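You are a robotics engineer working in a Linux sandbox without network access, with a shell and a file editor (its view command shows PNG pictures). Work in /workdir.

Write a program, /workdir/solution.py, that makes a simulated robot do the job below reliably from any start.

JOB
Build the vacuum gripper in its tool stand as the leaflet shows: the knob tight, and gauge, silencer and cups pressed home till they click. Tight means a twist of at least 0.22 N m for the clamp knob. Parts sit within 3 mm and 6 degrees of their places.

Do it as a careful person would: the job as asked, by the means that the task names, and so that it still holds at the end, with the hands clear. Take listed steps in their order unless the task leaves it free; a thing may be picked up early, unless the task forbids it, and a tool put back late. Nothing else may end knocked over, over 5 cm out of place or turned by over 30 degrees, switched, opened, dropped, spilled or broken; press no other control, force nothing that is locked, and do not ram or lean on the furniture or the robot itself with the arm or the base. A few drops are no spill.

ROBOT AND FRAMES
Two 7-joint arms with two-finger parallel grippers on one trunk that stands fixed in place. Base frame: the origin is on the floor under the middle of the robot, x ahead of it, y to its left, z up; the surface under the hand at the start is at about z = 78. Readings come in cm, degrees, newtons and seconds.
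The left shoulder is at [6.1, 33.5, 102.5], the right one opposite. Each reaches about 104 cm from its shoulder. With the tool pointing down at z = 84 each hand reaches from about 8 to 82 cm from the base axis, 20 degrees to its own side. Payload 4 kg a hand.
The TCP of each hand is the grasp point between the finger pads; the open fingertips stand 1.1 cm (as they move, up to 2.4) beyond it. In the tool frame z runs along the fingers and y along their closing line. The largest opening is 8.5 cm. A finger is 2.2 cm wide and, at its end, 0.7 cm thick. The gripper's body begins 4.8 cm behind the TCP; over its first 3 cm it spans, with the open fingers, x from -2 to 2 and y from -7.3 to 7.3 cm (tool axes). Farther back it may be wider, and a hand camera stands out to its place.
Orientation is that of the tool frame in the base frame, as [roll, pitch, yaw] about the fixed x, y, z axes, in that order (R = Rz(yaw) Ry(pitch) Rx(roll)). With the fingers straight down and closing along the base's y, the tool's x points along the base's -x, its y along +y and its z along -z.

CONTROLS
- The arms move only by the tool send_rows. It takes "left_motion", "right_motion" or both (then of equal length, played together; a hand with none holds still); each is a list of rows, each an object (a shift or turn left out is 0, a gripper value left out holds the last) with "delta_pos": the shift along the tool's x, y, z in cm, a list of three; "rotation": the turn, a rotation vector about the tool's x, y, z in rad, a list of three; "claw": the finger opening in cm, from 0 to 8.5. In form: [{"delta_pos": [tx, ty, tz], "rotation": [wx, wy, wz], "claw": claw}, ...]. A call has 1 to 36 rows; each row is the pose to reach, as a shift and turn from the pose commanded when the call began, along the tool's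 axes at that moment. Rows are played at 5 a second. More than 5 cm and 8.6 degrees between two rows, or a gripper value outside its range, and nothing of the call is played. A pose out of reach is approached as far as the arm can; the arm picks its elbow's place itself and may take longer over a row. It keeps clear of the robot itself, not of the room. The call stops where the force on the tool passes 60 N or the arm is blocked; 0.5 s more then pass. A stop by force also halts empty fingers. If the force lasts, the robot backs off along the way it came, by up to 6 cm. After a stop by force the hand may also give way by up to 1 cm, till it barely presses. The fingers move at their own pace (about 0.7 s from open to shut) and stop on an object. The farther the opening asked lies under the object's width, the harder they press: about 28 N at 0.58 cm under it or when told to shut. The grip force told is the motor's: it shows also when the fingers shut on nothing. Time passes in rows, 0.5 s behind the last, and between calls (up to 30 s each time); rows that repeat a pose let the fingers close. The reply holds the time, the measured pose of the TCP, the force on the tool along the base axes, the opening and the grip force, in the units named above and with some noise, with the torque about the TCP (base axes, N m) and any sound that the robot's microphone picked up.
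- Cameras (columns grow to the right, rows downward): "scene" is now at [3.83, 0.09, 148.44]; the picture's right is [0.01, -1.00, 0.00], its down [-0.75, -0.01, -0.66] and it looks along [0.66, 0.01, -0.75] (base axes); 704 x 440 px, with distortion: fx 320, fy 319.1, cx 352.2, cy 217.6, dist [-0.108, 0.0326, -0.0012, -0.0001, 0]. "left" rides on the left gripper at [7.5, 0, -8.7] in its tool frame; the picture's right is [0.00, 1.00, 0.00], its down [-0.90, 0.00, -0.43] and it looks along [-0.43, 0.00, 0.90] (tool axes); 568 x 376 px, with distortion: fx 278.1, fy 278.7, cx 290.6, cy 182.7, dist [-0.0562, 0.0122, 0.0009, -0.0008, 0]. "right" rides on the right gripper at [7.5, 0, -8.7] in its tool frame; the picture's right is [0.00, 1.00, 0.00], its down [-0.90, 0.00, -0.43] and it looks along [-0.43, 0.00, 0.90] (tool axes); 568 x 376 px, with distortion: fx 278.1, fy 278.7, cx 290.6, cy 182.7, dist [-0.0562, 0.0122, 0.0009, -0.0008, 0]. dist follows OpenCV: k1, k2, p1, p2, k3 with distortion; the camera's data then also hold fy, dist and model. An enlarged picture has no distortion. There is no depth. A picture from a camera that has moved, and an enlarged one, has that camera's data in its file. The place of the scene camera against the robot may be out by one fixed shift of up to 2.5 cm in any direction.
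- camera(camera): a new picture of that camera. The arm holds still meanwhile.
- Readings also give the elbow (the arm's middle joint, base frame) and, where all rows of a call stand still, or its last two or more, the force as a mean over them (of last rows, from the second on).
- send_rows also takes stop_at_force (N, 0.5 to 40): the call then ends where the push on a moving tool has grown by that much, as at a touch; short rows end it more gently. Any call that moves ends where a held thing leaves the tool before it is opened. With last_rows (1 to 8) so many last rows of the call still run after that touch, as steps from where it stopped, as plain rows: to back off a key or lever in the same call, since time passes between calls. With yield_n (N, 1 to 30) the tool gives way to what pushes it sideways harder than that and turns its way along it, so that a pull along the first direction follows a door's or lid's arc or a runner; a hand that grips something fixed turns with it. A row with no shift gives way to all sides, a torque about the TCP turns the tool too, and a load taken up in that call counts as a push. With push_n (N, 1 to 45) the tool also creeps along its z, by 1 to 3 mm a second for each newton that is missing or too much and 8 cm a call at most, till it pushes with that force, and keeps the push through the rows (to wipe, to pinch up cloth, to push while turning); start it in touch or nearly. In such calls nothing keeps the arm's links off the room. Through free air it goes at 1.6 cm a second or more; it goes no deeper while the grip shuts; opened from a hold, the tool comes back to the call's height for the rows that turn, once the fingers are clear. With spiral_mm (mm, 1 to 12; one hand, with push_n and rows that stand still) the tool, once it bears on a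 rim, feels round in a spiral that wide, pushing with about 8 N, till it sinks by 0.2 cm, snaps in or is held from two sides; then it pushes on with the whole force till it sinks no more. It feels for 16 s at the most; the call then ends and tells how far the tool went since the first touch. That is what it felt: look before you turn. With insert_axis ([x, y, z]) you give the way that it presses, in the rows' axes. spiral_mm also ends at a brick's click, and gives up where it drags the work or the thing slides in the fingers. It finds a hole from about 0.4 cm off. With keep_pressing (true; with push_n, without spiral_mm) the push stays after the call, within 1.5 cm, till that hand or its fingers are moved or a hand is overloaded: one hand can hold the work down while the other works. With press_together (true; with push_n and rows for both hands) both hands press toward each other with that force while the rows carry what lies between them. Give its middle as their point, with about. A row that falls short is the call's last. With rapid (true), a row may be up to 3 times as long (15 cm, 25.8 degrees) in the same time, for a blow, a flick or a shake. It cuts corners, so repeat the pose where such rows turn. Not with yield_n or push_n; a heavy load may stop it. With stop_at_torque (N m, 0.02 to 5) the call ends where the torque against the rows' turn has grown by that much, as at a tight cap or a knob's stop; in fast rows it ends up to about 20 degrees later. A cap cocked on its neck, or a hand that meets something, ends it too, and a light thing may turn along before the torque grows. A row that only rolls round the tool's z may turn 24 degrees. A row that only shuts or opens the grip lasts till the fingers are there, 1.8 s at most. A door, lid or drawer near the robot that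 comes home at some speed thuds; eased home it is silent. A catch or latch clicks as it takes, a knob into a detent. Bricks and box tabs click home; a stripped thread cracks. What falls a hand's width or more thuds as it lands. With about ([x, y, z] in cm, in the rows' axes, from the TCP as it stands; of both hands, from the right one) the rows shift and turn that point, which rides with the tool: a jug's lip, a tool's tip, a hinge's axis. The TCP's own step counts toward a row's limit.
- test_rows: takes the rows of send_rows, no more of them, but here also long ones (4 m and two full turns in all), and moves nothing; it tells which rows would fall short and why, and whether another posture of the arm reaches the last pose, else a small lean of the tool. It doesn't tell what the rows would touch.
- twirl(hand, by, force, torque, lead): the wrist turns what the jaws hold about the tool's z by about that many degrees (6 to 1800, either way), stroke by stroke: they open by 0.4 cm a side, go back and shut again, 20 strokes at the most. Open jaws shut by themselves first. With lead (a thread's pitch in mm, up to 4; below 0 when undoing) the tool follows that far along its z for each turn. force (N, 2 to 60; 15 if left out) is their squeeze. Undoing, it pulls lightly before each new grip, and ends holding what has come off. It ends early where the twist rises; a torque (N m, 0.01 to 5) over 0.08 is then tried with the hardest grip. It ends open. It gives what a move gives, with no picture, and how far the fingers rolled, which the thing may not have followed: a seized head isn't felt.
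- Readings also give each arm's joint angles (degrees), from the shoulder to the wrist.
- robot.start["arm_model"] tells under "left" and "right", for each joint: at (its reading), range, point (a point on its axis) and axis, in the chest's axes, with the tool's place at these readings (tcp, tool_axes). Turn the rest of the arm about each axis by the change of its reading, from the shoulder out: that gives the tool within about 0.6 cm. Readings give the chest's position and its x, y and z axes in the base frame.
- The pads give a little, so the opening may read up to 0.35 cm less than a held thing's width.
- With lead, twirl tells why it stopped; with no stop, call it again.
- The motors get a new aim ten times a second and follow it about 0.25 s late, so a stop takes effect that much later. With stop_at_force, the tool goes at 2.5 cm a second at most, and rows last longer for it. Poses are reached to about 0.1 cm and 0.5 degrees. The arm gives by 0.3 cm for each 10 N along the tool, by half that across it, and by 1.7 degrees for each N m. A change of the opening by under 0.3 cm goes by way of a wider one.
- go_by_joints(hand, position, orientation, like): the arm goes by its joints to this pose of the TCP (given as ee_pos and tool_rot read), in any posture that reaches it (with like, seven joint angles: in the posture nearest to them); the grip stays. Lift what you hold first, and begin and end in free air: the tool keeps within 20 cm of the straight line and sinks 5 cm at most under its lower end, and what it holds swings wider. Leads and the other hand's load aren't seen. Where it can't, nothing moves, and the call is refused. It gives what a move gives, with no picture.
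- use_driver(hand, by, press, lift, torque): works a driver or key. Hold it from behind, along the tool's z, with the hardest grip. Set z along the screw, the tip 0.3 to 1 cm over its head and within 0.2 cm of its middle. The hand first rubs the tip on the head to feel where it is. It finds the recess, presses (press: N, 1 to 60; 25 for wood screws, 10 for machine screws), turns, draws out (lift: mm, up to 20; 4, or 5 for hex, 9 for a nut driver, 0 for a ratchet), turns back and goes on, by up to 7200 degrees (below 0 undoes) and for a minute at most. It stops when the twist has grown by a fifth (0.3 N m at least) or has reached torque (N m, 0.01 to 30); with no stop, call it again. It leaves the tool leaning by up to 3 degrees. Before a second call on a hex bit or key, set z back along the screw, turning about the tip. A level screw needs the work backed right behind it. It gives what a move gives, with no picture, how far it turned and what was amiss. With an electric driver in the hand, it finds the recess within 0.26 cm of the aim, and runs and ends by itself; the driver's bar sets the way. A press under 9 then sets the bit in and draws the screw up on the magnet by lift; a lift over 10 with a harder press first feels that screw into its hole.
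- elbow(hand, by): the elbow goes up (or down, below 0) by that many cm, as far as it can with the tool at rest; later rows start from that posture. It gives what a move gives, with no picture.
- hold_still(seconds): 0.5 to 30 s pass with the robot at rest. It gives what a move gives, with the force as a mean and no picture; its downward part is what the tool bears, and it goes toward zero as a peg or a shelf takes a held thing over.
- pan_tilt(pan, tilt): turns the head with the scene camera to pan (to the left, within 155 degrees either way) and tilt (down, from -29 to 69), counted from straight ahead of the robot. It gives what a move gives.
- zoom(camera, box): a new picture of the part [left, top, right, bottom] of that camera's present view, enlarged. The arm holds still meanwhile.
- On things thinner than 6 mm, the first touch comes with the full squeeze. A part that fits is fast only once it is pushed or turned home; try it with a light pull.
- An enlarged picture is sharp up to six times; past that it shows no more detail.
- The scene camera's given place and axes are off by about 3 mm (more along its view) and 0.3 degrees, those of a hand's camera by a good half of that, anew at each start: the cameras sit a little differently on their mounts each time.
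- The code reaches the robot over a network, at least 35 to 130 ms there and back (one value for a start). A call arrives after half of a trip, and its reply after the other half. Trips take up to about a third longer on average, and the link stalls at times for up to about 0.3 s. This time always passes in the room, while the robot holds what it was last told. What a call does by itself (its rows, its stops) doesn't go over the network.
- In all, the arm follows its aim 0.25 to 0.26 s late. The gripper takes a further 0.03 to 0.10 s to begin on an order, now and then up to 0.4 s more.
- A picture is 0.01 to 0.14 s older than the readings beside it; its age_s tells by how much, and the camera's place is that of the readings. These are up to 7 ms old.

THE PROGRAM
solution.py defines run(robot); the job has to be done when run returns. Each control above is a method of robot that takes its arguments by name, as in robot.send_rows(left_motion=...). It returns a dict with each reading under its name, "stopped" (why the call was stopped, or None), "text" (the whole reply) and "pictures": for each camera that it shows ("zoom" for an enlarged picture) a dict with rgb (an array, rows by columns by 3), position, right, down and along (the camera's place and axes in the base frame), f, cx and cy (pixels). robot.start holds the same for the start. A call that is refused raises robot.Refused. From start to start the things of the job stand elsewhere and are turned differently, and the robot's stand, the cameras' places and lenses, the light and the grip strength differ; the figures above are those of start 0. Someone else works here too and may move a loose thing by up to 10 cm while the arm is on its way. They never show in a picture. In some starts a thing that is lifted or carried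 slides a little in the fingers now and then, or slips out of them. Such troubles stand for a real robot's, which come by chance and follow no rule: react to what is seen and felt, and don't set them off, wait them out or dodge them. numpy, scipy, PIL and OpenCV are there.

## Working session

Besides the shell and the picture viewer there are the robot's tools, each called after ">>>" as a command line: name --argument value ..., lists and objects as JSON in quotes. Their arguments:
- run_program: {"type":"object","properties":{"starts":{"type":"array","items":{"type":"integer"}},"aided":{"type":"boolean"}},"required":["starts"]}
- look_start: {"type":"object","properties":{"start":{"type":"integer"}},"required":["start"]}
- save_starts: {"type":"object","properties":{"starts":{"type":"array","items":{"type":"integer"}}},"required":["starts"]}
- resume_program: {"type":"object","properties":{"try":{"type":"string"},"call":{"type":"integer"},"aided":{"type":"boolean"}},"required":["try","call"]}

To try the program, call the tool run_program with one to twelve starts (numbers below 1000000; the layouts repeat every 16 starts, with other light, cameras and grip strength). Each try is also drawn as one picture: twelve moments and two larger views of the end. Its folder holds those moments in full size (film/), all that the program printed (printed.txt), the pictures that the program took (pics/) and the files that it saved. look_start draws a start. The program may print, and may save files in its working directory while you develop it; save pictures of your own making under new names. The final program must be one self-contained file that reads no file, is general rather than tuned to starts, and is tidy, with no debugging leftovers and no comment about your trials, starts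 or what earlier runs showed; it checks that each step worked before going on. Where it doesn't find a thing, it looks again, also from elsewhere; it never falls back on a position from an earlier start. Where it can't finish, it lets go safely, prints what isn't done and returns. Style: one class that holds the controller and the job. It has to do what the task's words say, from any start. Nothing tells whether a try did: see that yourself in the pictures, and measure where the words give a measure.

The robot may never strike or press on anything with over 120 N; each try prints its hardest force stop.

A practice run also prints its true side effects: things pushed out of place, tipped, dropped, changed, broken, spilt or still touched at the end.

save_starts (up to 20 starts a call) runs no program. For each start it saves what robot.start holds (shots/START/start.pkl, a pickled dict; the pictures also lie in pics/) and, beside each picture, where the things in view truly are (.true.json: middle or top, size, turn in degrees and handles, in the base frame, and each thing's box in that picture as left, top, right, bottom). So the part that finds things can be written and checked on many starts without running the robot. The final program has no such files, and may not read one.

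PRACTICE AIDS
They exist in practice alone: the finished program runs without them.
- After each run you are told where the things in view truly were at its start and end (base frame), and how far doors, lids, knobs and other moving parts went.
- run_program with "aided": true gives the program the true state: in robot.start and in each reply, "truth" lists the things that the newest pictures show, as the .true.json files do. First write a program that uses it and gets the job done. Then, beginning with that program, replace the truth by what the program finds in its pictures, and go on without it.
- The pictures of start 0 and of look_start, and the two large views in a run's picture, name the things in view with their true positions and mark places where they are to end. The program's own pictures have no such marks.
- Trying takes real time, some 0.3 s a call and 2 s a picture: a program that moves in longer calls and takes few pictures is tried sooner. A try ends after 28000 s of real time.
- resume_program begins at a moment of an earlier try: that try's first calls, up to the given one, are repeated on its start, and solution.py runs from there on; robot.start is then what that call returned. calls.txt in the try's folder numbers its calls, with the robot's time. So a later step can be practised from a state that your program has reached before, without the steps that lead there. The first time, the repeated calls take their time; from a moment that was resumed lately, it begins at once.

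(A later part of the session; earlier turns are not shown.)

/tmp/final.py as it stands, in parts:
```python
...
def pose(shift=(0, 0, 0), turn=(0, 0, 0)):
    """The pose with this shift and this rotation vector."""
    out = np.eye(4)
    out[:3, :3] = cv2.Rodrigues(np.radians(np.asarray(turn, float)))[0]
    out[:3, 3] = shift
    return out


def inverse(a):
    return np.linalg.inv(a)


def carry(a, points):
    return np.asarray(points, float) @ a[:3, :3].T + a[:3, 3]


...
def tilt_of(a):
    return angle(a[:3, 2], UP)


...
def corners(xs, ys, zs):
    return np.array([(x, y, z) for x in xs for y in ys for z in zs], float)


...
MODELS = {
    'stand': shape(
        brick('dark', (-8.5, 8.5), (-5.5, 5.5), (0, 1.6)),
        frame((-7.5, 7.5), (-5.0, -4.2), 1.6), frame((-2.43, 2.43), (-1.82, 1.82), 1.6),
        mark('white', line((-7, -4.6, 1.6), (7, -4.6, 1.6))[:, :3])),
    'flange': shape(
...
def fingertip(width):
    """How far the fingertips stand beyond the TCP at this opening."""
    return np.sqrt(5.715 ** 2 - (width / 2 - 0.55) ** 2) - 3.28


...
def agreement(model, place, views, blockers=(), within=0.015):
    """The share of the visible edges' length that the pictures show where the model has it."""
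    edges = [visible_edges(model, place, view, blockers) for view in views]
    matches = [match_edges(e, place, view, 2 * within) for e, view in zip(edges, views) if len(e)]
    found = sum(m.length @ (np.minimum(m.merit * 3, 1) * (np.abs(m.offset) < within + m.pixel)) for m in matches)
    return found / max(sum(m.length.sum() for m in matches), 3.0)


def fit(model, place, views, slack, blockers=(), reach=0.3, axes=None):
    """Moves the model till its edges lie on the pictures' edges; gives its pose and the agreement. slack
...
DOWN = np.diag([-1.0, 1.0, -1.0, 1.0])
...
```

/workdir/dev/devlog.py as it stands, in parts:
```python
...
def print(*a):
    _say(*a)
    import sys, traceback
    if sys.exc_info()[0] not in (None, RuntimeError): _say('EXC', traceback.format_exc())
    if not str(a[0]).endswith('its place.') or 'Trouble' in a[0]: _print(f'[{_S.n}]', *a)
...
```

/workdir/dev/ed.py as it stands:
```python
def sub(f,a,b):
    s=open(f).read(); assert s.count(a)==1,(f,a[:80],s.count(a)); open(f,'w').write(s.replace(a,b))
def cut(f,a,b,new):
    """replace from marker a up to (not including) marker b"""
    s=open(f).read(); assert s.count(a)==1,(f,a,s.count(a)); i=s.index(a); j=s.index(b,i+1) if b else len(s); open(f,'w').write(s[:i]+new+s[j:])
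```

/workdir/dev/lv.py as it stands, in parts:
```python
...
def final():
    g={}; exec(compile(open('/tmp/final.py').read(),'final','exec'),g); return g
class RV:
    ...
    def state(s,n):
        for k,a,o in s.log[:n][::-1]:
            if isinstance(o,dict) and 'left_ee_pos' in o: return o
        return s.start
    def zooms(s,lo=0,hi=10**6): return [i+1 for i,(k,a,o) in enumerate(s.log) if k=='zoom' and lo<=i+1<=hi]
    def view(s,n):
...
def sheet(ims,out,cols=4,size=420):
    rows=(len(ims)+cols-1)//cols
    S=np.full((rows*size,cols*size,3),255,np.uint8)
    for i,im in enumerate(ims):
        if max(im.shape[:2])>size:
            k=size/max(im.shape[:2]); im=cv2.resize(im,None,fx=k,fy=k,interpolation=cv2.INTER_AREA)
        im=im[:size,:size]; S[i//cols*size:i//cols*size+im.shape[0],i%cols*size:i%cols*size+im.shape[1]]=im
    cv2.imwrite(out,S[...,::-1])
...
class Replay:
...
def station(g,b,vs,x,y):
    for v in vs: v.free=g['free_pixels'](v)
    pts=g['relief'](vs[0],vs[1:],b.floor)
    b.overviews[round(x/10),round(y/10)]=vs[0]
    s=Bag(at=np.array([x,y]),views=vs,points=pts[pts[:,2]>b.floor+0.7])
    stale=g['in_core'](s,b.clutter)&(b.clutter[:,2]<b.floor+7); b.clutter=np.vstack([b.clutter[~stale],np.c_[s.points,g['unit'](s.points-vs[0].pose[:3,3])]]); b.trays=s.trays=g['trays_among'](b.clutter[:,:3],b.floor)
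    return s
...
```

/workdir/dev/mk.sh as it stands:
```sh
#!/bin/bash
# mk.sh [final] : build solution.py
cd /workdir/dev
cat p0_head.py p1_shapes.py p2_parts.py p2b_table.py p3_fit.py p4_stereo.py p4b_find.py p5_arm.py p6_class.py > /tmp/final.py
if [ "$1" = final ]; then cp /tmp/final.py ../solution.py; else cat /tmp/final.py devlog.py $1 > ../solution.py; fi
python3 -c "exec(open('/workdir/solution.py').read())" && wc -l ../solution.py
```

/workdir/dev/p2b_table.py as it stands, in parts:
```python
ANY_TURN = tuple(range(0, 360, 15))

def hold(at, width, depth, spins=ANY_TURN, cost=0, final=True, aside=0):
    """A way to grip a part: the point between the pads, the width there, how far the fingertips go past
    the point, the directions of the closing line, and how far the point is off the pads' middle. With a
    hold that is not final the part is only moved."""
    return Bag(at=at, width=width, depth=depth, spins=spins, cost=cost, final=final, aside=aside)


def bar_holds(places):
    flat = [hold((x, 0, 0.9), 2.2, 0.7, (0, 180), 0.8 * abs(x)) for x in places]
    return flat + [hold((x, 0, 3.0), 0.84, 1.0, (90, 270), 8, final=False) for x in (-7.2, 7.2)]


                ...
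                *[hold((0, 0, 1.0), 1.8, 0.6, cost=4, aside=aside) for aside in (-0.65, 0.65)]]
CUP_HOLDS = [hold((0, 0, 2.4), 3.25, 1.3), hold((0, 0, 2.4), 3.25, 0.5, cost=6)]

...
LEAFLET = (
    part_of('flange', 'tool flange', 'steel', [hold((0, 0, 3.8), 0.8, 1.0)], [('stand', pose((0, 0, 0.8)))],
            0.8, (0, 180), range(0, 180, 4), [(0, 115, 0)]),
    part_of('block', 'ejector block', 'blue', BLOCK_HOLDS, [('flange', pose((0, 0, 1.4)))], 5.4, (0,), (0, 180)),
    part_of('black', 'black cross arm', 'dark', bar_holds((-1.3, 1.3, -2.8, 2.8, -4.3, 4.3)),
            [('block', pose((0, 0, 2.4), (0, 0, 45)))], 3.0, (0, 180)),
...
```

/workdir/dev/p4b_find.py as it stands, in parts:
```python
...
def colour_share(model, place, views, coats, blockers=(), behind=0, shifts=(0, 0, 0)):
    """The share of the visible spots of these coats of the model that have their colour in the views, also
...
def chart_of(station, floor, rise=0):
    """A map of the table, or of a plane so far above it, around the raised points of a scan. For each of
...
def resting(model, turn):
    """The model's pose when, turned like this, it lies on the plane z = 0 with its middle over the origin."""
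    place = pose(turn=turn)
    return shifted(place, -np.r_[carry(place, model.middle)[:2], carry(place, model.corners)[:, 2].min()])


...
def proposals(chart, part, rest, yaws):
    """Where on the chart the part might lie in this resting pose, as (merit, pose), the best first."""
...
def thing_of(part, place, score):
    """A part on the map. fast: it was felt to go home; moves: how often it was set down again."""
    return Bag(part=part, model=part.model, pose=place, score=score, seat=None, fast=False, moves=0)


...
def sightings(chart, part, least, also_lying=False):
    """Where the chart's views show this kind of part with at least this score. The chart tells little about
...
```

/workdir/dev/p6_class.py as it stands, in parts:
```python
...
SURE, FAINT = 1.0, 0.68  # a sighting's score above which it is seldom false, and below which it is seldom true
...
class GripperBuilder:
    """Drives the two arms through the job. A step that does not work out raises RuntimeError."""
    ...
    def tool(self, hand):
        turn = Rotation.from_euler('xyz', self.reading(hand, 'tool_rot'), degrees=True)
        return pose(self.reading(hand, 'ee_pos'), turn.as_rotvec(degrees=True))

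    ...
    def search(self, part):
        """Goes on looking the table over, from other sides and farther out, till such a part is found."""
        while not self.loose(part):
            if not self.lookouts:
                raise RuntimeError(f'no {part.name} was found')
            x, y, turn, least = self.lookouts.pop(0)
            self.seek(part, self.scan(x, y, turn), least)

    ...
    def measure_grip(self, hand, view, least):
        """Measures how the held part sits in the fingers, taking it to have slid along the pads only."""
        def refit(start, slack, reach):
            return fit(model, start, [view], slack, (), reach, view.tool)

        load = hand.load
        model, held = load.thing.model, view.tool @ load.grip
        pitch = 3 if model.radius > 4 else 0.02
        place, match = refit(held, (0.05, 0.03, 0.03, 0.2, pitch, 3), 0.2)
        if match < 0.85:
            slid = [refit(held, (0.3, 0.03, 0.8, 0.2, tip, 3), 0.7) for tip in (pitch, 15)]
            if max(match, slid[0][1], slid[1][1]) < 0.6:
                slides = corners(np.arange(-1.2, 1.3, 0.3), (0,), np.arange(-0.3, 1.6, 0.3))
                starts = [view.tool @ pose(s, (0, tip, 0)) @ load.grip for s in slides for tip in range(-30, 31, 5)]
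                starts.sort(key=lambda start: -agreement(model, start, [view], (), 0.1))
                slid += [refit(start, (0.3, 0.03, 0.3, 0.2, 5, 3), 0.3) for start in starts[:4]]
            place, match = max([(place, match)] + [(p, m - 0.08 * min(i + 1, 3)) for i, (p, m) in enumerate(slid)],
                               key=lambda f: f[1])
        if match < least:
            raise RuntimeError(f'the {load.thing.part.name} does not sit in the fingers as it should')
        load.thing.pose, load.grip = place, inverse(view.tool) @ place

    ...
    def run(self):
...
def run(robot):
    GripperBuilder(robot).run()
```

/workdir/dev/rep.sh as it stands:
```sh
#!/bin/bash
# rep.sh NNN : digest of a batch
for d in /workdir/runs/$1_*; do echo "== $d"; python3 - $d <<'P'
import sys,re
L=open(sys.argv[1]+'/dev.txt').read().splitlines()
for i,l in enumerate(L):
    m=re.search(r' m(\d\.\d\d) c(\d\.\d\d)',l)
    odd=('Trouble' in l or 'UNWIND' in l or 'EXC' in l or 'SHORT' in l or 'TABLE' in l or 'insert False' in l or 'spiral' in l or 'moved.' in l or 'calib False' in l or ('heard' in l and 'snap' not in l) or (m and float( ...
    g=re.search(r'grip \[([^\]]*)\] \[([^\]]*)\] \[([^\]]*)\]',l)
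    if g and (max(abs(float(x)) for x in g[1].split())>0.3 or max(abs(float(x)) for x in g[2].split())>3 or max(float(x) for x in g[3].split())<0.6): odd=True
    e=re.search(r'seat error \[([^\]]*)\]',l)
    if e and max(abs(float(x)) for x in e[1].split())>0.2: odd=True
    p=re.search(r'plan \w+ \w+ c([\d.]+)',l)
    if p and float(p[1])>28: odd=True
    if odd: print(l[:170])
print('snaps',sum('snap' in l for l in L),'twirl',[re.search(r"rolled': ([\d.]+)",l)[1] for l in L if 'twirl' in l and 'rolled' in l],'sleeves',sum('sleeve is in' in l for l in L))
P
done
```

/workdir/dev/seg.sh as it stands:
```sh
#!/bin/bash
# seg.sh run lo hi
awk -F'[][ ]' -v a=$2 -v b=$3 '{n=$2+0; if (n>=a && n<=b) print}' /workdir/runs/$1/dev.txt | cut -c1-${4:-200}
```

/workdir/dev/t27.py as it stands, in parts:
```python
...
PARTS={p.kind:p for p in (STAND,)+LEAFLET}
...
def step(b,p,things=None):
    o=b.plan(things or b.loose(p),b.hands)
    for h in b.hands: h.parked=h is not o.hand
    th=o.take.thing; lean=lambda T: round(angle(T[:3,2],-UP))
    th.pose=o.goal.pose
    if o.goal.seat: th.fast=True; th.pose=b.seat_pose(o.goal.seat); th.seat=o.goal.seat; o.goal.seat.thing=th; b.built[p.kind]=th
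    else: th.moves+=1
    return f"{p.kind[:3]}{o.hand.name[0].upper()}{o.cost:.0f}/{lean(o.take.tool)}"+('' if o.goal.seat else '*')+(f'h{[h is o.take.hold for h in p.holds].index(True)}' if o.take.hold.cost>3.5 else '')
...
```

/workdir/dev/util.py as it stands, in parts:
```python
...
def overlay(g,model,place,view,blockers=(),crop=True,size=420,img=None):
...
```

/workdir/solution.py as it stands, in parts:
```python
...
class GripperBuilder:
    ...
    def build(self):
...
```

View /tmp/a.png

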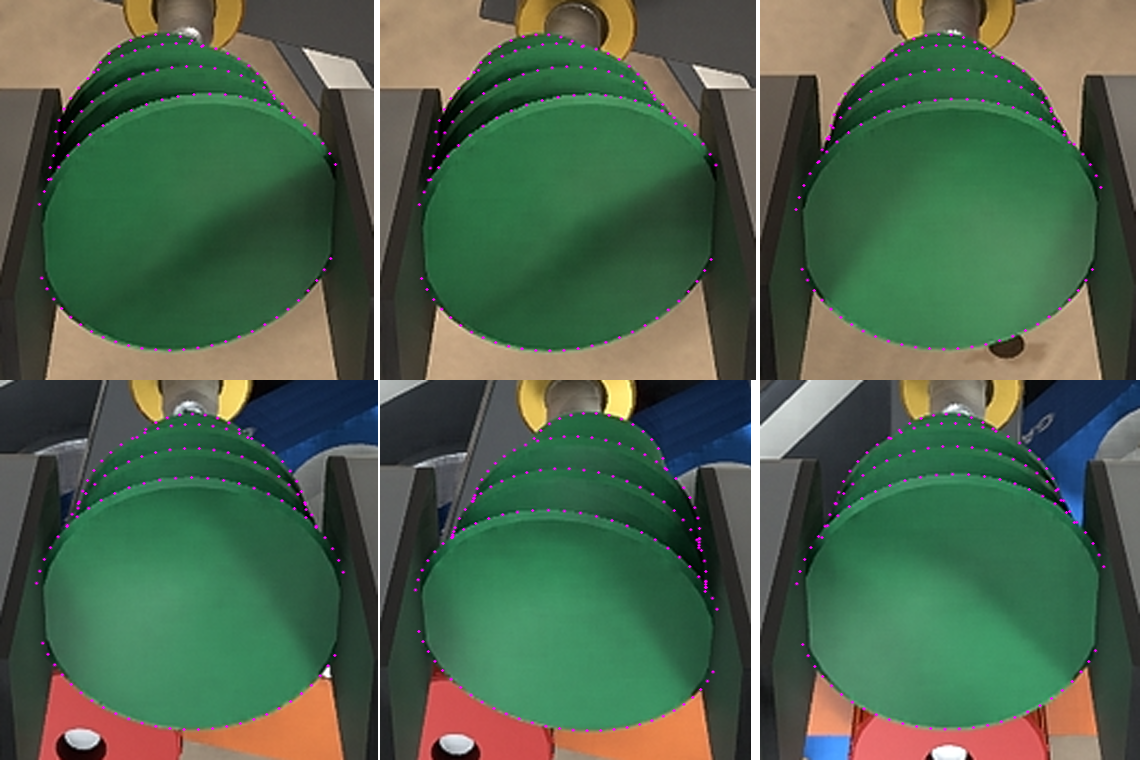

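```bash
cd /workdir/dev; cat > t36.py <<'E'
import os; os.environ['OMP_NUM_THREADS']='1'
from lv import *
np.set_printoptions(suppress=True,precision=2)
g=final(); globals().update(g); M=MODELS
def job(run):
    r=RV(g,run); out=[]; kind=None
    for l in r.txt:
        m=re.search(r'plan (\w+) .*take .* lean\[(.*?)\] ->',l)
        if m: kind=m[1]; lean=np.hypot(*[float(x) for x in m[2].split()])
        m=re.match(r'\[(\d+) .*  grip ',l)
        if m and kind=='cup' and lean<1:
            n=int(m[1]); v=r.view(n); grip=inverse(pose((0,0,2.4))@DOWN@pose((0,0,1.3-fingertip(3.25))))
            st=max([v.tool@pose((0,0,dz))@grip for dz in (0,0.8)],key=lambda s:agreement(M['cup'],s,[v],(),0.15))
            s=f'{run[-3:]} {n} w{v.width:.2f}'
            for sl,reach in (((0.1,0.03,0.1,0.2,0.02,3),0.2),((0.1,0.13,0.1,5,0.02,3),0.2),((0.1,0.13,0.1,5,3,3),0.2)):
                p,m=fit(M['cup'],st,[v],sl,(),reach,v.tool); gp=inverse(v.tool)@p
                s+=f' | {m:.2f} {gp[0,3]:+.2f} {gp[1,3]:+.2f} a{np.degrees(gp[0,2]):+.1f} {np.degrees(gp[1,2]):+.1f}'
            out.append(s)
    return out
from multiprocessing import Pool
with Pool(2) as P:
    for o in P.map(job,[os.path.basename(d) for d in sorted(glob.glob('../runs/02[234]_*'))]): print('\n'.join(o))
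E
python3 t36.py
```

```text
150 400 w3.16 | 0.70 +0.00 +0.01 a-0.0 -0.0 | 0.80 -0.02 +0.07 a-0.0 -1.1 | 0.79 +0.00 +0.08 a-0.4 -1.3
151 348 w3.23 | 0.85 +0.04 +0.01 a+0.0 +0.0 | 0.83 +0.05 -0.02 a+0.0 +0.7 | 0.83 +0.04 -0.02 a+0.1 +0.8
151 369 w3.14 | 0.84 -0.07 +0.02 a-0.0 -0.0 | 0.90 -0.08 +0.06 a-0.0 -0.8 | 0.89 -0.06 +0.06 a-0.4 -1.0
151 389 w3.25 | 0.67 +0.05 -0.00 a-0.0 -0.0 | 0.85 +0.08 -0.12 a-0.0 +4.1 | 0.82 +0.14 -0.09 a-1.1 +3.3
152 392 w3.26 | 0.91 +0.02 +0.03 a-0.0 +0.0 | 0.90 +0.02 +0.05 a-0.0 -0.5 | 0.90 +0.03 +0.05 a-0.2 -0.4
152 412 w3.24 | 0.86 -0.09 +0.03 a-0.0 -0.0 | 0.87 -0.10 +0.07 a-0.0 -0.9 | 0.88 -0.06 +0.07 a-0.5 -0.9
152 453 w3.22 | 0.91 +0.00 +0.03 a+0.0 +0.0 | 0.94 +0.00 +0.04 a+0.0 -0.2 | 0.94 -0.00 +0.04 a+0.1 -0.2
154 361 w3.19 | 0.87 +0.01 +0.00 a+0.0 +0.0 | 0.89 +0.02 -0.04 a+0.0 +1.2 | 0.87 -0.00 -0.04 a+0.3 +1.2
153 431 w3.19 | 0.87 +0.03 +0.00 a+0.0 -0.0 | 0.89 +0.03 +0.04 a+0.0 -1.1 | 0.89 +0.01 +0.04 a+0.4 -1.2
155 367 w3.21 | 0.83 +0.04 +0.03 a-0.0 +0.0 | 0.78 +0.03 +0.06 a-0.0 -0.5 | 0.80 +0.03 +0.06 a-0.1 -0.5
155 387 w3.21 | 0.84 +0.02 +0.03 a-0.0 +0.0 | 0.82 +0.03 +0.05 a-0.0 -0.4 | 0.82 +0.04 +0.06 a-0.2 -0.4
155 407 w3.31 | 0.84 -0.01 +0.03 a-0.0 +0.0 | 0.86 -0.01 +0.04 a-0.0 -0.2 | 0.84 +0.02 +0.04 a-0.4 -0.1
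157 438 w3.21 | 0.92 -0.00 +0.02 a+0.0 -0.0 | 0.92 -0.00 +0.03 a+0.0 -0.4 | 0.92 -0.01 +0.03 a+0.0 -0.4
157 458 w3.24 | 0.87 +0.00 +0.01 a-0.0 -0.0 | 0.88 -0.00 +0.02 a+0.0 -0.2 | 0.87 +0.00 +0.02 a-0.0 -0.2
157 468 w3.20 | 0.35 -0.01 +0.01 a+0.0 +0.0 | 0.48 -0.01 +0.05 a-0.0 +1.9 | 0.48 +0.01 +0.07 a-0.6 +1.3
157 471 w3.20 | 0.50 -0.06 +0.01 a-0.0 +0.0 | 0.47 -0.01 +0.05 a-0.0 +1.7 | 0.48 +0.01 +0.06 a-0.5 +1.3
157 475 w3.20 | 0.27 -0.00 +0.01 a-0.0 +0.0 | 0.50 +0.01 +0.15 a+0.0 -0.7 | 0.49 -0.01 +0.15 a+1.0 -0.7
157 485 w3.18 | 0.30 -0.00 +0.00 a+0.0 -0.0 | 0.29 -0.02 +0.08 a-0.0 -1.3 | 0.30 -0.05 +0.06 a+1.7 +0.2
157 517 w3.16 | 0.83 +0.05 -0.00 a-0.0 +0.0 | 0.85 +0.06 -0.04 a-0.0 +1.1 | 0.85 +0.07 -0.04 a-0.1 +1.1
158 360 w3.18 | 0.89 -0.04 -0.01 a-0.0 -0.0 | 0.89 -0.04 -0.00 a-0.0 -0.1 | 0.89 -0.03 +0.00 a-0.2 -0.2
158 382 w3.25 | 0.85 +0.01 -0.01 a-0.0 +0.0 | 0.85 +0.00 -0.04 a-0.0 +0.7 | 0.84 +0.01 -0.04 a-0.1 +0.7
158 426 w3.29 | 0.56 +0.06 +0.00 a-0.0 +0.0 | 0.61 +0.06 -0.00 a-0.0 +1.1 | 0.80 +0.14 +0.00 a-2.2 +0.4
159 363 w3.25 | 0.88 -0.07 -0.02 a-0.0 -0.0 | 0.87 -0.08 -0.01 a-0.0 -0.4 | 0.88 -0.06 -0.02 a-0.3 -0.1
159 383 w3.24 | 0.88 +0.02 -0.02 a+0.0 -0.0 | 0.88 +0.02 -0.03 a+0.0 -0.1 | 0.89 -0.00 -0.03 a+0.4 -0.0
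159 404 w3.18 | 0.86 -0.04 -0.02 a-0.0 -0.0 | 0.86 -0.04 -0.02 a-0.0 -0.1 | 0.86 -0.01 -0.02 a-0.5 -0.2
161 349 w3.16 | 0.92 -0.11 +0.01 a-0.0 +0.0 | 0.91 -0.12 -0.02 a-0.0 +0.8 | 0.92 -0.08 -0.02 a-0.7 +0.9
161 370 w3.16 | 0.85 -0.12 +0.01 a-0.0 +0.0 | 0.85 -0.12 -0.00 a-0.0 +0.5 | 0.87 -0.09 +0.00 a-0.5 +0.3
161 393 w3.14 | 0.51 +0.03 +0.00 a+0.0 +0.0 | 0.64 +0.05 -0.13 a+0.0 +3.2 | 0.58 +0.03 -0.11 a+0.6 +2.9
161 428 w3.20 | 0.89 -0.04 -0.01 a+0.0 +0.0 | 0.95 -0.03 -0.10 a-0.0 +2.5 | 0.95 -0.01 -0.10 a-0.3 +2.5
173 418 w3.14 | 0.86 +0.01 +0.01 a+0.0 -0.0 | 0.87 +0.01 +0.04 a+0.0 -0.8 | 0.87 +0.01 +0.04 a+0.1 -0.8
173 438 w3.14 | 0.90 -0.01 -0.01 a-0.0 +0.0 | 0.90 -0.02 -0.05 a-0.0 +0.9 | 0.90 +0.01 -0.05 a-0.3 +1.1
173 458 w3.22 | 0.82 -0.01 +0.01 a-0.0 -0.0 | 0.83 -0.02 +0.04 a-0.0 -0.9 | 0.82 -0.01 +0.04 a-0.2 -0.8
174 373 w3.22 | 0.72 -0.10 +0.02 a+0.0 +0.0 | 0.89 -0.06 +0.11 a+0.0 -1.7 | 0.89 -0.06 +0.11 a+0.1 -1.7
174 394 w3.23 | 0.88 +0.02 +0.02 a-0.0 +0.0 | 0.89 +0.02 +0.01 a-0.0 +0.2 | 0.88 +0.03 +0.01 a-0.3 +0.2
174 436 w3.27 | 0.87 +0.09 -0.01 a+0.0 +0.0 | 0.78 +0.07 +0.02 a+0.0 -1.3 | 0.77 +0.08 +0.03 a-1.2 -1.8
```

```bash
cd /workdir/dev; python3 - <<'E'
from ed import *
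f='p6_class.py'
cut(f, '''        """Measures how the held part sits in the fingers, taking''', "        if match < least:", '''        """Measures how the held part sits in the fingers. It is taken to have slid or tipped along the pads
        only if that fits the view clearly better."""
        def refit(starts, along, deep, tip, reach):
            slack = (along, 0.03 + 0.02 * rock, deep, 0.2 + rock, tip, 3)
            return max((fit(model, start, [view], slack, (), reach, view.tool) for start in starts), key=lambda f: f[1])

        def moved(shift, tip, side):
            return view.tool @ pivot @ pose(shift, (side, tip, 0)) @ inverse(pivot) @ load.grip

        load = hand.load
        model, rock, pivot = load.thing.model, load.hold.rock, pose(carry(load.grip, load.hold.at))
        pitch, sides = 3 if model.radius > 4 else 0.02, (0, -1.5 * rock, 1.5 * rock) if rock else (0,)
        held = [moved((0, 0, 0), 0, side) for side in sides]
        place, match = refit(held[:1], 0.05, 0.03, pitch, 0.2)
        if match < 0.85:
            slid = [refit(held, 0.3, 0.8, tip, 0.7) for tip in (pitch, 15)]
            if max(match, slid[0][1], slid[1][1]) < 0.6 + 0.04 * rock:
                slides = corners(np.arange(-1.2, 1.3, 0.3), (0,), np.arange(-0.3, 1.6, 0.3))
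                starts = [moved(shift, tip, side) for shift in slides for tip in range(-30, 31, 5) for side in sides]
                starts.sort(key=lambda start: -agreement(model, start, [view], (), 0.1))
                slid.append(refit(starts[:4], 0.3, 0.3, 5, 0.3))
            place, match = max([(place, match)] + [(p, m - 0.08 * (i + 1)) for i, (p, m) in enumerate(slid)],
                               key=lambda f: f[1])
''')
f='p2b_table.py'
cut(f, "def hold(at", "def bar_holds", '''def hold(at, width, depth, spins=ANY_TURN, cost=0, final=True, aside=0, rock=0):
    """A way to grip a part: the point between the pads, the width there, how far the fingertips go past
    the point, the directions of the closing line, how far the point is off the pads' middle, and how far
    the part can rock from pad to pad. With a hold that is not final the part is only moved."""
    return Bag(at=at, width=width, depth=depth, spins=spins, cost=cost, final=final, aside=aside, rock=rock)


''')
sub(f, "CUP_HOLDS = [hold((0, 0, 2.4), 3.25, 1.3), hold((0, 0, 2.4), 3.25, 0.5, cost=6)]", "CUP_HOLDS = [hold((0, 0, 2.4), 3.25, 1.3, rock=5), hold((0, 0, 2.4), 3.25, 0.5, cost=6, rock=5)]")
E
./mk.sh; cat > t37.py <<'E'
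import os; os.environ['OMP_NUM_THREADS']='1'
from lv import *
import time
np.set_printoptions(suppress=True,precision=2)
g=final(); globals().update(g); M=MODELS; cup=LEAFLET[-1]
for run,ns in (('024_start161',(349,393,403,428)),('023_start157',(458,468,471,475,485)),('022_start151',(389,)),('023_start158',(426,)),('022_start150',(400,)),('024_start174',(373,436))):
  r=RV(g,run)
  for n in ns:
    v=r.view(n); grip=inverse(pose((0,0,2.4))@DOWN@pose((0,0,1.3-fingertip(3.25))))
    h=Bag(load=Bag(thing=thing_of(cup,np.eye(4),1),hold=cup.holds[0],grip=grip)); t=time.time()
    try: GripperBuilder.measure_grip(None,h,v,0.7); ok='ok'
    except RuntimeError: ok='LOW'
    gp=h.load.grip
    print(run,n,ok,round(agreement(M['cup'],v.tool@gp,[v]),2),'foot',gp[:3,3],'axis',np.degrees(gp[:2,2]),round(time.time()-t,1))
E
python3 t37.py
```

```text
1822 ../solution.py
024_start161 349 ok 0.9 foot [-0.07 -0.01  3.42] axis [-0.    0.09] 0.1
024_start161 393 ok 0.94 foot [ 0.23 -0.41  3.28] axis [-0.04  9.19] 0.4
024_start161 403 ok 0.96 foot [ 0.23 -0.4   3.27] axis [-0.03  9.15] 0.4
024_start161 428 ok 0.96 foot [-0.04 -0.11  3.41] axis [-0.    2.61] 0.1
023_start157 458 ok 0.89 foot [-0.02  0.03  3.42] axis [ 0.  -0.3] 0.1
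023_start157 468 ok 0.87 foot [0.38 0.37 3.21] axis [-8.4  -7.58] 0.4
023_start157 471 ok 0.87 foot [0.36 0.35 3.24] axis [-8.33 -7.2 ] 0.4
023_start157 475 LOW 0.25 foot [-0.    0.    3.43] axis [-0.  0.] 0.4
023_start157 485 ok 0.87 foot [0.14 0.41 3.21] axis [-4.18 -8.26] 0.4
022_start151 389 ok 0.92 foot [ 0.15 -0.01  3.49] axis [-0.    0.54] 0.4
023_start158 426 LOW 0.15 foot [-0.    0.    3.43] axis [-0.  0.] 11.3
022_start150 400 ok 0.78 foot [0.01 0.06 3.44] axis [-0.   -0.86] 0.3
024_start174 373 ok 0.88 foot [-0.03  0.13  3.27] axis [-0.01 -2.25] 0.3
024_start174 436 LOW 0.11 foot [-0.    0.    3.43] axis [-0.  0.] 10.5
```

>>> run_program --starts '[160,162,163,169]'

```text
start 160: the program ran to its end; ended at 1059 s after 323 calls; force stops 0; side effects: none; picture: runs/025_start160/film.png
truly, at the start (base frame, cm): tool stand middle [67.0, -2.2, 78.8], turned -86.0 degrees; tool flange middle [77.9, 8.4, 81.4], turned -88.0 degrees; ejector block middle [58.8, 31.1, 79.9], turned -90.0 degrees; black cross arm middle [55.5, 10.1, 80.1], turned -4.0 degrees; orange cross arm middle [66.6, 26.5, 80.5], turned -90.0 degrees; spacer sleeve middle [73.5, -15.1, 78.9], turned 43.0 degrees; spacer sleeve middle [64.6, -23.1, 79.3], turned -20.0 degrees; spacer sleeve middle [56.3, -33.6, 79.3], turned -44.0 degrees; spacer sleeve middle [60.3, -39.1, 79.3], turned -24.0 degrees; clamp knob middle [79.0, -9.3, 78.9], turned 74.0 degrees; vacuum gauge middle [67.9, -41.8, 80.4], turned -14.0 degrees; bronze silencer middle [52.9, -27.4, 80.1], turned -94.0 degrees; suction cup middle [51.3, -10.6, 79.3], turned 97.0 degrees; suction cup middle [64.3, -17.9, 79.7], turned -109.0 degrees; suction cup middle [70.1, -33.1, 79.7], turned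 115.0 degrees; suction cup middle [52.9, -40.9, 79.5], turned -136.0 degrees
truly, at the end (base frame, cm): tool stand middle [67.0, -2.2, 78.8], turned -86.0 degrees; tool flange middle [67.0, -2.2, 82.2], turned -85.0 degrees; ejector block middle [67.0, -2.2, 81.7], turned -86.0 degrees; black cross arm middle [67.0, -2.2, 84.7], turned -40.0 degrees; orange cross arm middle [67.0, -2.2, 84.7], turned -130.0 degrees; spacer sleeve middle [73.5, -15.1, 78.9], turned 43.0 degrees; spacer sleeve middle [64.6, -23.1, 79.3], turned -20.0 degrees; spacer sleeve middle [56.3, -33.6, 79.3], turned -45.0 degrees; spacer sleeve middle [60.3, -39.1, 79.3], turned -24.0 degrees; clamp knob middle [67.0, -2.2, 84.9], turned -61.0 degrees; vacuum gauge middle [63.9, -35.5, 80.4], turned 77.0 degrees; bronze silencer middle [52.9, -27.4, 80.1], turned -94.0 degrees; suction cup middle [51.3, -10.6, 79.3], turned 97.0 degrees; suction cup middle [64.3, -17.9, 79.7], turned -110.0 degrees; suction cup middle [70.1, -33.1, 79.7], turned 115.0 degrees; suction cup middle [52.9, -40.9, 79.5], turned -136.0 degrees
[236] Trouble: the vacuum gauge was not gripped.
[243] Trouble: no way was found to move the vacuum gauge.
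[250] Trouble: no way was found to move the vacuum gauge.
[257] Trouble: no way was found to move the vacuum gauge.
[264] Trouble: no way was found to move the vacuum gauge.
[271] Trouble: no way was found to move the vacuum gauge.
[278] Trouble: no way was found to move the vacuum gauge.
[286] Trouble: no way was found to move the vacuum gauge.
[293] Trouble: no way was found to move the vacuum gauge.
[300] Trouble: no way was found to move the vacuum gauge.
[307] Trouble: no way was found to move the vacuum gauge.
[314] Trouble: no way was found to move the vacuum gauge.
[321] Trouble: the vacuum gauge could not be put in.
[323] Not done: vacuum gauge, silencer, spacer sleeve, spacer sleeve, spacer sleeve, spacer sleeve, suction cup, suction cup, suction cup, suction cup.
real 1374 cpu 516 MB 265

start 162: the program ran to its end; ended at 972 s after 420 calls; force stops 0; side effects: none; picture: runs/025_start162/film.png
truly, at the start (base frame, cm): tool stand middle [66.3, 8.0, 78.8], turned -90.0 degrees; tool flange middle [55.1, 7.4, 81.4], turned -40.0 degrees; ejector block middle [58.8, 41.1, 79.9], turned -90.0 degrees; black cross arm middle [81.1, 28.3, 80.1], turned -75.0 degrees; orange cross arm middle [67.3, 25.8, 80.5], turned 4.0 degrees; spacer sleeve middle [77.0, 15.9, 78.9], turned -114.0 degrees; spacer sleeve middle [60.3, -22.2, 79.3], turned -71.0 degrees; spacer sleeve middle [57.9, -9.0, 79.3], turned 126.0 degrees; spacer sleeve middle [55.5, -30.8, 79.3], turned -174.0 degrees; clamp knob middle [56.2, -2.2, 78.9], turned 76.0 degrees; vacuum gauge middle [53.2, -18.2, 80.0], turned 129.0 degrees; bronze silencer middle [80.7, -0.7, 80.1], turned -61.0 degrees; suction cup middle [52.8, 16.1, 79.3], turned -67.0 degrees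; suction cup middle [77.3, 9.2, 79.3], turned 109.0 degrees; suction cup middle [71.5, -23.7, 79.7], turned -105.0 degrees; suction cup middle [52.9, -11.2, 79.5], turned 176.0 degrees
truly, at the end (base frame, cm): tool stand middle [66.3, 8.0, 78.8], turned -90.0 degrees; tool flange middle [66.3, 8.0, 82.2], turned 91.0 degrees; ejector block middle [66.3, 8.0, 81.7], turned -89.0 degrees; black cross arm middle [66.3, 8.0, 84.7], turned -44.0 degrees; orange cross arm middle [66.3, 8.0, 84.7], turned -133.0 degrees; spacer sleeve middle [61.4, 2.7, 84.9], turned 156.0 degrees; spacer sleeve middle [71.6, 3.0, 84.9], turned -159.0 degrees; spacer sleeve middle [61.2, 13.0, 84.9], turned 127.0 degrees; spacer sleeve middle [71.3, 13.3, 84.9], turned 68.0 degrees; clamp knob middle [66.3, 8.0, 84.9], turned 76.0 degrees; vacuum gauge middle [66.3, 13.6, 83.6], turned -91.0 degrees; bronze silencer middle [66.4, 2.4, 83.7], turned -91.0 degrees; suction cup middle [61.2, 13.0, 87.2], turned 10.0 degrees; suction cup middle [71.3, 13.2, 87.2], turned 171.0 degrees; suction cup middle [61.4, 2.7, 87.2], turned 18.0 degrees; suction cup middle [71.5, 3.0, 87.2], turned -123.0 degrees
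[420] The vacuum gripper is built.
real 1065 cpu 186 MB 246

start 163: the program ran to its end; ended at 970 s after 419 calls; force stops 0; side effects: none; picture: runs/025_start163/film.png
truly, at the start (base frame, cm): tool stand middle [64.4, -2.7, 78.8], turned -99.0 degrees; tool flange middle [84.1, 25.9, 81.4], turned -23.0 degrees; ejector block middle [53.6, 32.7, 79.9], turned -99.0 degrees; black cross arm middle [68.3, 26.5, 80.5], turned -90.0 degrees; orange cross arm middle [61.6, 26.5, 80.5], turned -90.0 degrees; spacer sleeve middle [66.0, -31.8, 79.3], turned -30.0 degrees; spacer sleeve middle [50.8, 2.2, 78.9], turned -5.0 degrees; spacer sleeve middle [52.5, -25.3, 79.3], turned 47.0 degrees; spacer sleeve middle [55.7, -43.2, 79.3], turned -50.0 degrees; clamp knob middle [50.9, 7.5, 78.9], turned 146.0 degrees; vacuum gauge middle [71.2, -22.1, 80.4], turned -54.0 degrees; bronze silencer middle [65.4, -19.2, 80.5], turned 158.0 degrees; suction cup middle [71.1, -27.8, 79.7], turned -89.0 degrees; suction cup middle [50.5, -32.9, 79.7], turned 25.0 degrees; suction cup middle [59.6, -27.6, 79.7], turned -17.0 degrees; suction cup middle [66.2, -42.1, 79.7], turned 170.0 degrees
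truly, at the end (base frame, cm): tool stand middle [64.4, -2.7, 78.8], turned -99.0 degrees; tool flange middle [64.4, -2.7, 82.2], turned -99.0 degrees; ejector block middle [64.4, -2.8, 81.7], turned -99.0 degrees; black cross arm middle [64.5, -2.7, 84.7], turned -54.0 degrees; orange cross arm middle [64.5, -2.7, 84.7], turned -144.0 degrees; spacer sleeve middle [68.7, -8.6, 84.9], turned 52.0 degrees; spacer sleeve middle [60.3, 3.2, 84.9], turned -28.0 degrees; spacer sleeve middle [58.6, -6.9, 84.9], turned 8.0 degrees; spacer sleeve middle [70.4, 1.4, 84.9], turned 58.0 degrees; clamp knob middle [64.4, -2.7, 84.9], turned -138.0 degrees; vacuum gauge middle [65.3, 2.8, 83.6], turned -98.0 degrees; bronze silencer middle [63.6, -8.3, 83.7], turned 125.0 degrees; suction cup middle [70.3, 1.5, 87.2], turned -39.0 degrees; suction cup middle [68.7, -8.5, 87.2], turned -88.0 degrees; suction cup middle [60.3, 3.1, 87.2], turned -27.0 degrees; suction cup middle [58.6, -6.9, 87.2], turned 55.0 degrees
[419] The vacuum gripper is built.
real 1109 cpu 206 MB 259

start 169: the program ran to its end; ended at 1108 s after 498 calls; force stops 0; side effects: none; picture: runs/025_start169/film.png
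truly, at the start (base frame, cm): tool stand middle [69.7, 9.8, 78.8], turned 88.0 degrees; tool flange middle [80.1, 31.1, 81.7], turned 21.0 degrees; ejector block middle [58.1, 44.7, 79.9], turned 104.0 degrees; black cross arm middle [73.3, 40.1, 80.5], turned -92.0 degrees; orange cross arm middle [66.6, 40.3, 80.5], turned -92.0 degrees; spacer sleeve middle [79.8, 6.1, 78.9], turned -121.0 degrees; spacer sleeve middle [55.5, 22.3, 78.9], turned -96.0 degrees; spacer sleeve middle [70.5, -21.5, 79.3], turned 20.0 degrees; spacer sleeve middle [61.0, -7.6, 79.3], turned 78.0 degrees; clamp knob middle [81.7, -4.7, 78.9], turned -9.0 degrees; vacuum gauge middle [75.7, -24.7, 80.4], turned -94.0 degrees; bronze silencer middle [68.7, -5.3, 79.3], turned -180.0 degrees; suction cup middle [53.0, 13.7, 79.3], turned 24.0 degrees; suction cup middle [59.8, 7.2, 79.3], turned 80.0 degrees; suction cup middle [65.5, -22.5, 79.7], turned 41.0 degrees; suction cup middle [72.6, -17.2, 79.7], turned -173.0 degrees
truly, at the end (base frame, cm): tool stand middle [69.7, 9.8, 78.8], turned 88.0 degrees; tool flange middle [69.7, 9.8, 82.2], turned -91.0 degrees; ejector block middle [69.7, 9.8, 81.7], turned 88.0 degrees; black cross arm middle [69.8, 9.8, 84.7], turned 133.0 degrees; orange cross arm middle [69.8, 9.8, 84.7], turned 43.0 degrees; spacer sleeve middle [75.1, 14.7, 84.9], turned -152.0 degrees; spacer sleeve middle [64.9, 15.1, 84.9], turned -112.0 degrees; spacer sleeve middle [74.7, 4.6, 84.9], turned 18.0 degrees; spacer sleeve middle [64.5, 4.9, 84.9], turned -179.0 degrees; clamp knob middle [69.7, 9.8, 84.9], turned 123.0 degrees; vacuum gauge middle [69.6, 4.2, 83.6], turned 89.0 degrees; bronze silencer middle [69.9, 15.4, 83.7], turned 58.0 degrees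; suction cup middle [64.5, 4.9, 87.2], turned 7.0 degrees; suction cup middle [64.9, 15.1, 87.2], turned -26.0 degrees; suction cup middle [74.7, 4.5, 87.2], turned 53.0 degrees; suction cup middle [75.0, 14.7, 87.2], turned -84.0 degrees
[498] The vacuum gripper is built.
real 1205 cpu 229 MB 263
```

```bash
cd /workdir/dev; ./rep.sh 025 | grep -v "no way"; ./seg.sh 025_start160 218 258 420; cat > t38.py <<'E'
"""replay a run up to a call and pickle the builder's map"""
import os; os.environ['OMP_NUM_THREADS']='1'
from lv import *
g={}; src=open('/workdir/runs/'+sys.argv[1]+'/solution.py').read().split('# ================= DEV ONLY')[0]; exec(src,g)
R=Replay(sys.argv[1],int(sys.argv[2])); b=g['GripperBuilder'](R)
def attempt(step,*a):
    try: step(*a)
    except RuntimeError as e: print(R.n,'Trouble',e); return False
    return True
b.attempt=attempt
try: b.build()
except Done as e: print(R.n,e)
pickle.dump(dict(clutter=b.clutter,floor=b.floor,things=[(t.part.kind,t.pose,t.score) for t in b.things],seated=[bool(t.seat) for t in b.things],failed=b.failed_poses,state=b.state,parked=[h.parked for h in b.hands]),open(f'/tmp/state.pkl','wb'))
E
time python3 t38.py 025_start160 243
```

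```text
== /workdir/runs/025_start160
[180 346s] plan knob right c29.3 hold(0, 0, 1.2) take [78.7 -9.4 80.9] y-165 lean[  2. -10.] -> TABLE [47.7  0.1 80.9] y155 lean[-4. -9.] (1.8s)
[187 361s] plan knob right c25.4 hold(0, 0, 1.2) take [78.7 -9.3 80.9] y-165 lean[  3. -10.] -> TABLE [37.1 -0.3 80.9] y-65 lean[9. 4.] (1.1s)
[236 628s] Trouble: the vacuum gauge was not gripped.
[321 1026s] Trouble: the vacuum gauge could not be put in.
snaps 0 twirl ['790.0', '720.0', '655.0'] sleeves 0
== /workdir/runs/025_start162
[181 355s] send_rows {'push_n': 9, 'spiral_mm': 3} -> stopped in row 4 (left hand): it sank and bears again, or is held from two sides; the comm {'the left tool went sinc
[244 647s]   grip [ 0.27  0.01 -0.34] [0.  0.  0.1] [0.57 0.9  0.69] w 1.77 35.7
snaps 6 twirl ['800.0', '740.0', '640.0'] sleeves 4
== /workdir/runs/025_start163
[178 341s] send_rows {'push_n': 9, 'spiral_mm': 3} -> stopped in row 4 (left hand): it sank and bears again, or is held from two sides; the comm {'the left tool went sinc
snaps 6 twirl ['800.0', '800.0', '588.0'] sleeves 4
== /workdir/runs/025_start169
[182 363s] plan knob right c31.6 hold(0, 0, 1.2) take [81.2 -5.1 80.8] y-150 lean[ 10. -18.] -> TABLE [42.4 -0.5 80.8] y-50 lean[15. 13.] (0.7s)
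[189 376s] plan knob right c28.1 hold(0, 0, 1.2) take [81.1 -5.  80.8] y-150 lean[ 10. -17.] -> TABLE [48.4 -0.5 80.8] y-50 lean[15. 13.] (0.8s)
[234 624s] plan gauge right c21.5 hold(0, 0, 3.3) take [ 75.6 -24.6  83.4] y145 lean[-3. -4.] -> TABLE [33.  -0.1 82.9] y-80 lean[5. 1.] (2.3s)
[289 725s] plan silencer right c58.3 hold(0, 0, 2.9) take [69.  -7.1 81.6] y-97 lean[42. 12.] -> TABLE [39.1 -1.1 81.8] y145 lean[29. 41.] (3.1s)
[296 753s] plan silencer right c55.1 hold(0, 0, 2.9) take [69.  -7.1 81.6] y-95 lean[43. 13.] -> TABLE [43.7 -1.6 81.7] y128 lean[40. 31.] (3.1s)
[304 771s]   grip [-0.    0.01  0.  ] [ 0.  -0.  -0.5] [0.44 0.41 0.41 0.44 0.45 0.49 0.5 ] w 1.72 41.1
[329 825s]   seat error [-0.08  0.01  0.21] y146.9 t0.0
[438 1010s]   locate cup [59.85  7.23 77.99] y0.0 t0.0 moved [-0.01  0.02  0.09] m0.64 c0.99
snaps 6 twirl ['800.0', '800.0', '582.0'] sleeves 4
[218 476s] twirl {'hand': 'right', 'by': 800, 'force': 15, 'torque': 0.34, 'lead': 1.25} ->  {'fingers rolled': 720.0, 'strokes': 5}
[220 537s] twirl {'hand': 'right', 'by': 800, 'force': 15, 'torque': 0.34, 'lead': 1.25} -> the twist at the wrist rose to the torque asked for {'fingers rolled': 655.0, 'strokes': 6}
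[225 608s]   locate knob [67.02 -2.23 84.05] y-101.9 t0.0 moved [ 0.   -0.03  0.07] m0.93 c0.94
[225 608s]   host flange [-0.01 -0.06  0.  ] [ 0.  0. -0.] 0.74
[225 608s]   seat error [0.04 0.06 0.07] y-14.8 t0.0
[225 608s] The clamp knob is in its place.
[225 608s] plan gauge right c6.2 hold(0, 0, 3.3) take [ 68.  -42.1  83.3] y-75 lean[5. 1.] -> seat [66.6  3.3 86.5] y-162 lean[ 2. -5.] (0.8s)
[230 617s]   locate gauge [ 67.89 -41.8   78.34] y-15.0 t0.0 moved [-0.07  0.17  0.01] m0.98 c0.98
[230 617s] plan gauge right c5.3 hold(0, 0, 3.3) take [ 67.9 -41.9  83.3] y-90 lean[ 5. -0.] -> seat [66.6  3.3 86.5] y-162 lean[ 2. -5.] (0.5s)
[236 628s] Trouble: the vacuum gauge was not gripped.
[243 636s] recovered sleeve [ 60. -39.] t0 1.72; sleeve [ 56. -34.] t0 1.69; sleeve [ 74. -15.] t0 1.68; cup [ 53. -41.] t0 1.64; cup [ 70. -33.] t0 1.61; cup [ 51. -11.] t0 1.59; cup [ 64. -18.] t0 1.57; sleeve [ 65. -23.] t0 1.47; silencer [ 53. -27.] t0 1.40; gauge [ 64. -36.] t180 1.13
[243 636s] Trouble: no way was found to move the vacuum gauge.
[250 672s] recovered sleeve [ 60. -39.] t0 1.72; sleeve [ 56. -34.] t0 1.71; sleeve [ 74. -15.] t0 1.68; cup [ 53. -41.] t0 1.64; cup [ 70. -33.] t0 1.61; cup [ 51. -11.] t0 1.59; cup [ 64. -18.] t0 1.57; sleeve [ 65. -23.] t0 1.47; silencer [ 53. -27.] t0 1.42; gauge [ 64. -36.] t180 1.13
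[250 672s] Trouble: no way was found to move the vacuum gauge.
[257 707s] recovered sleeve [ 60. -39.] t0 1.72; sleeve [ 56. -34.] t0 1.71; sleeve [ 74. -15.] t0 1.68; cup [ 53. -41.] t0 1.64; cup [ 70. -33.] t0 1.61; cup [ 51. -11.] t0 1.59; cup [ 64. -18.] t0 1.57; sleeve [ 65. -23.] t0 1.47; silencer [ 53. -27.] t0 1.42; gauge [ 64. -36.] t180 1.13
[257 707s] Trouble: no way was found to move the vacuum gauge.
The tool flange is in its place.
The ejector block is in its place.
The black cross arm is in its place.
The orange cross arm is in its place.
The clamp knob is in its place.
236 Trouble the vacuum gauge was not gripped
243 Trouble no way was found to move the vacuum gauge
243 end
real	2m14.492s
user	2m16.526s
sys	0m3.299s
```

```bash
cd /workdir/dev; cat > t39.py <<'E'
from t27 import *
np.set_printoptions(suppress=True,precision=2)
run='025_start160'; r=RV(g,run); d=pickle.load(open('/tmp/state.pkl','rb'))
b=GripperBuilder(Bag(start=r.start)); b.floor=d['floor']; b.clutter=d['clutter']
zs=r.zooms(237,243); st=station(g,b,[r.view(n) for n in zs][::-1],67.9,-41.8); ch=chart_of(st,b.floor); part=PARTS['gauge']; m=part.model; ims=[]
for turn in part.rests:
    for merit,p in proposals(ch,part,resting(m,turn),[0] if max(turn)%180==0 else range(0,360,12))[:4]:
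        q,match=fit(m,p,st.views,(0.5,0.5,0.2,1,1,3),axes=np.eye(4))
        print(turn,round(merit,2),carry(p,m.middle),round(match,2),carry(q,m.middle),'col',round(colour_share(m,q,st.views,m.coats),2))
for t in sightings(ch,part,FAINT,True): print('S',carry(t.pose,m.middle),round(tilt_of(t.pose)),round(t.score,2))
true=pose((63.9,-35.5,78.4),(0,0,77)); q,match=fit(m,true,st.views,(0.5,0.5,0.2,1,1,3),axes=np.eye(4)); print('true',match,q[:3,3],colour_share(m,q,st.views,m.coats))
wrong=[p for k,p,s in d['things'] if k=='gauge'][0]
sheet([overlay(g,m,P,v,size=300) for P in (q,wrong) for v in st.views],'/tmp/a.png',3,300)
print(np.sort(np.linalg.norm(st.points[:,:2]-[63.9,-35.5],axis=1))[:5], [t[:2,3] for t in st.trays])
E
python3 t39.py
```

```text
(0, 0, 0) 0.45 [ 62.9  -35.37  80.36] 0.34 [ 62.91 -35.43  80.34] col 0.83
(0, 0, 0) 0.43 [ 63.04 -53.94  79.96] 0.22 [ 62.99 -54.02  79.97] col 0.71
(0, 0, 0) 0.39 [ 59.04 -38.51  80.36] 0.17 [ 58.91 -38.6   80.37] col 0.77
(0, 0, 0) 0.34 [ 63.04 -23.65  80.36] 0.18 [ 63.02 -23.67  80.37] col 0.83
(0, 65, 0) 0.29 [ 63.9  -56.08  79.15] 0.25 [ 63.89 -56.18  79.17] col 0.79
(0, 65, 0) 0.29 [ 64.47 -36.37  79.55] 0.41 [ 64.58 -36.32  79.52] col 0.73
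(0, 65, 0) 0.29 [ 59.9  -40.65  79.55] 0.34 [ 59.93 -40.7   79.5 ] col 0.6
(0, 65, 0) 0.24 [ 64.18 -21.8   79.55] 0.22 [ 64.09 -21.67  79.53] col 0.65
(0, 83, 0) 0.34 [ 74.18 -40.08  79.87] 0.18 [ 74.19 -40.09  79.85] col 0.66
(0, 83, 0) 0.34 [ 64.47 -21.51  79.87] 0.28 [ 64.56 -21.54  79.89] col 0.67
(0, 83, 0) 0.33 [ 74.18 -27.51  79.87] 0.26 [ 74.28 -27.39  79.84] col 0.66
(0, 83, 0) 0.27 [ 72.76 -41.8   79.87] 0.27 [ 72.66 -41.78  79.86] col 0.72
(0, 180, 0) 0.48 [ 64.04 -35.51  80.36] 0.65 [ 63.81 -35.52  80.39] col 0.71
(0, 180, 0) 0.42 [ 60.04 -39.23  80.36] 0.18 [ 60.02 -39.22  80.36] col 0.78
(0, 180, 0) 0.4 [ 55.76 -33.51  80.36] 0.34 [ 55.65 -33.51  80.33] col 0.63
(0, 180, 0) 0.36 [ 64.61 -23.08  80.36] 0.18 [ 64.55 -23.06  80.36] col 0.7
S [ 62.91 -35.43  80.34] 0 0.79
S [ 63.81 -35.52  80.39] 180 1.13
S [ 55.65 -33.51  80.33] 180 0.75
true 0.16202772142346658 [ 63.87 -35.48  78.4 ] 0.7985568576388888
[0.44 0.46 0.47 0.47 0.48] [array([65.86, 26.37]), array([ 65.76, -30.54])]
```

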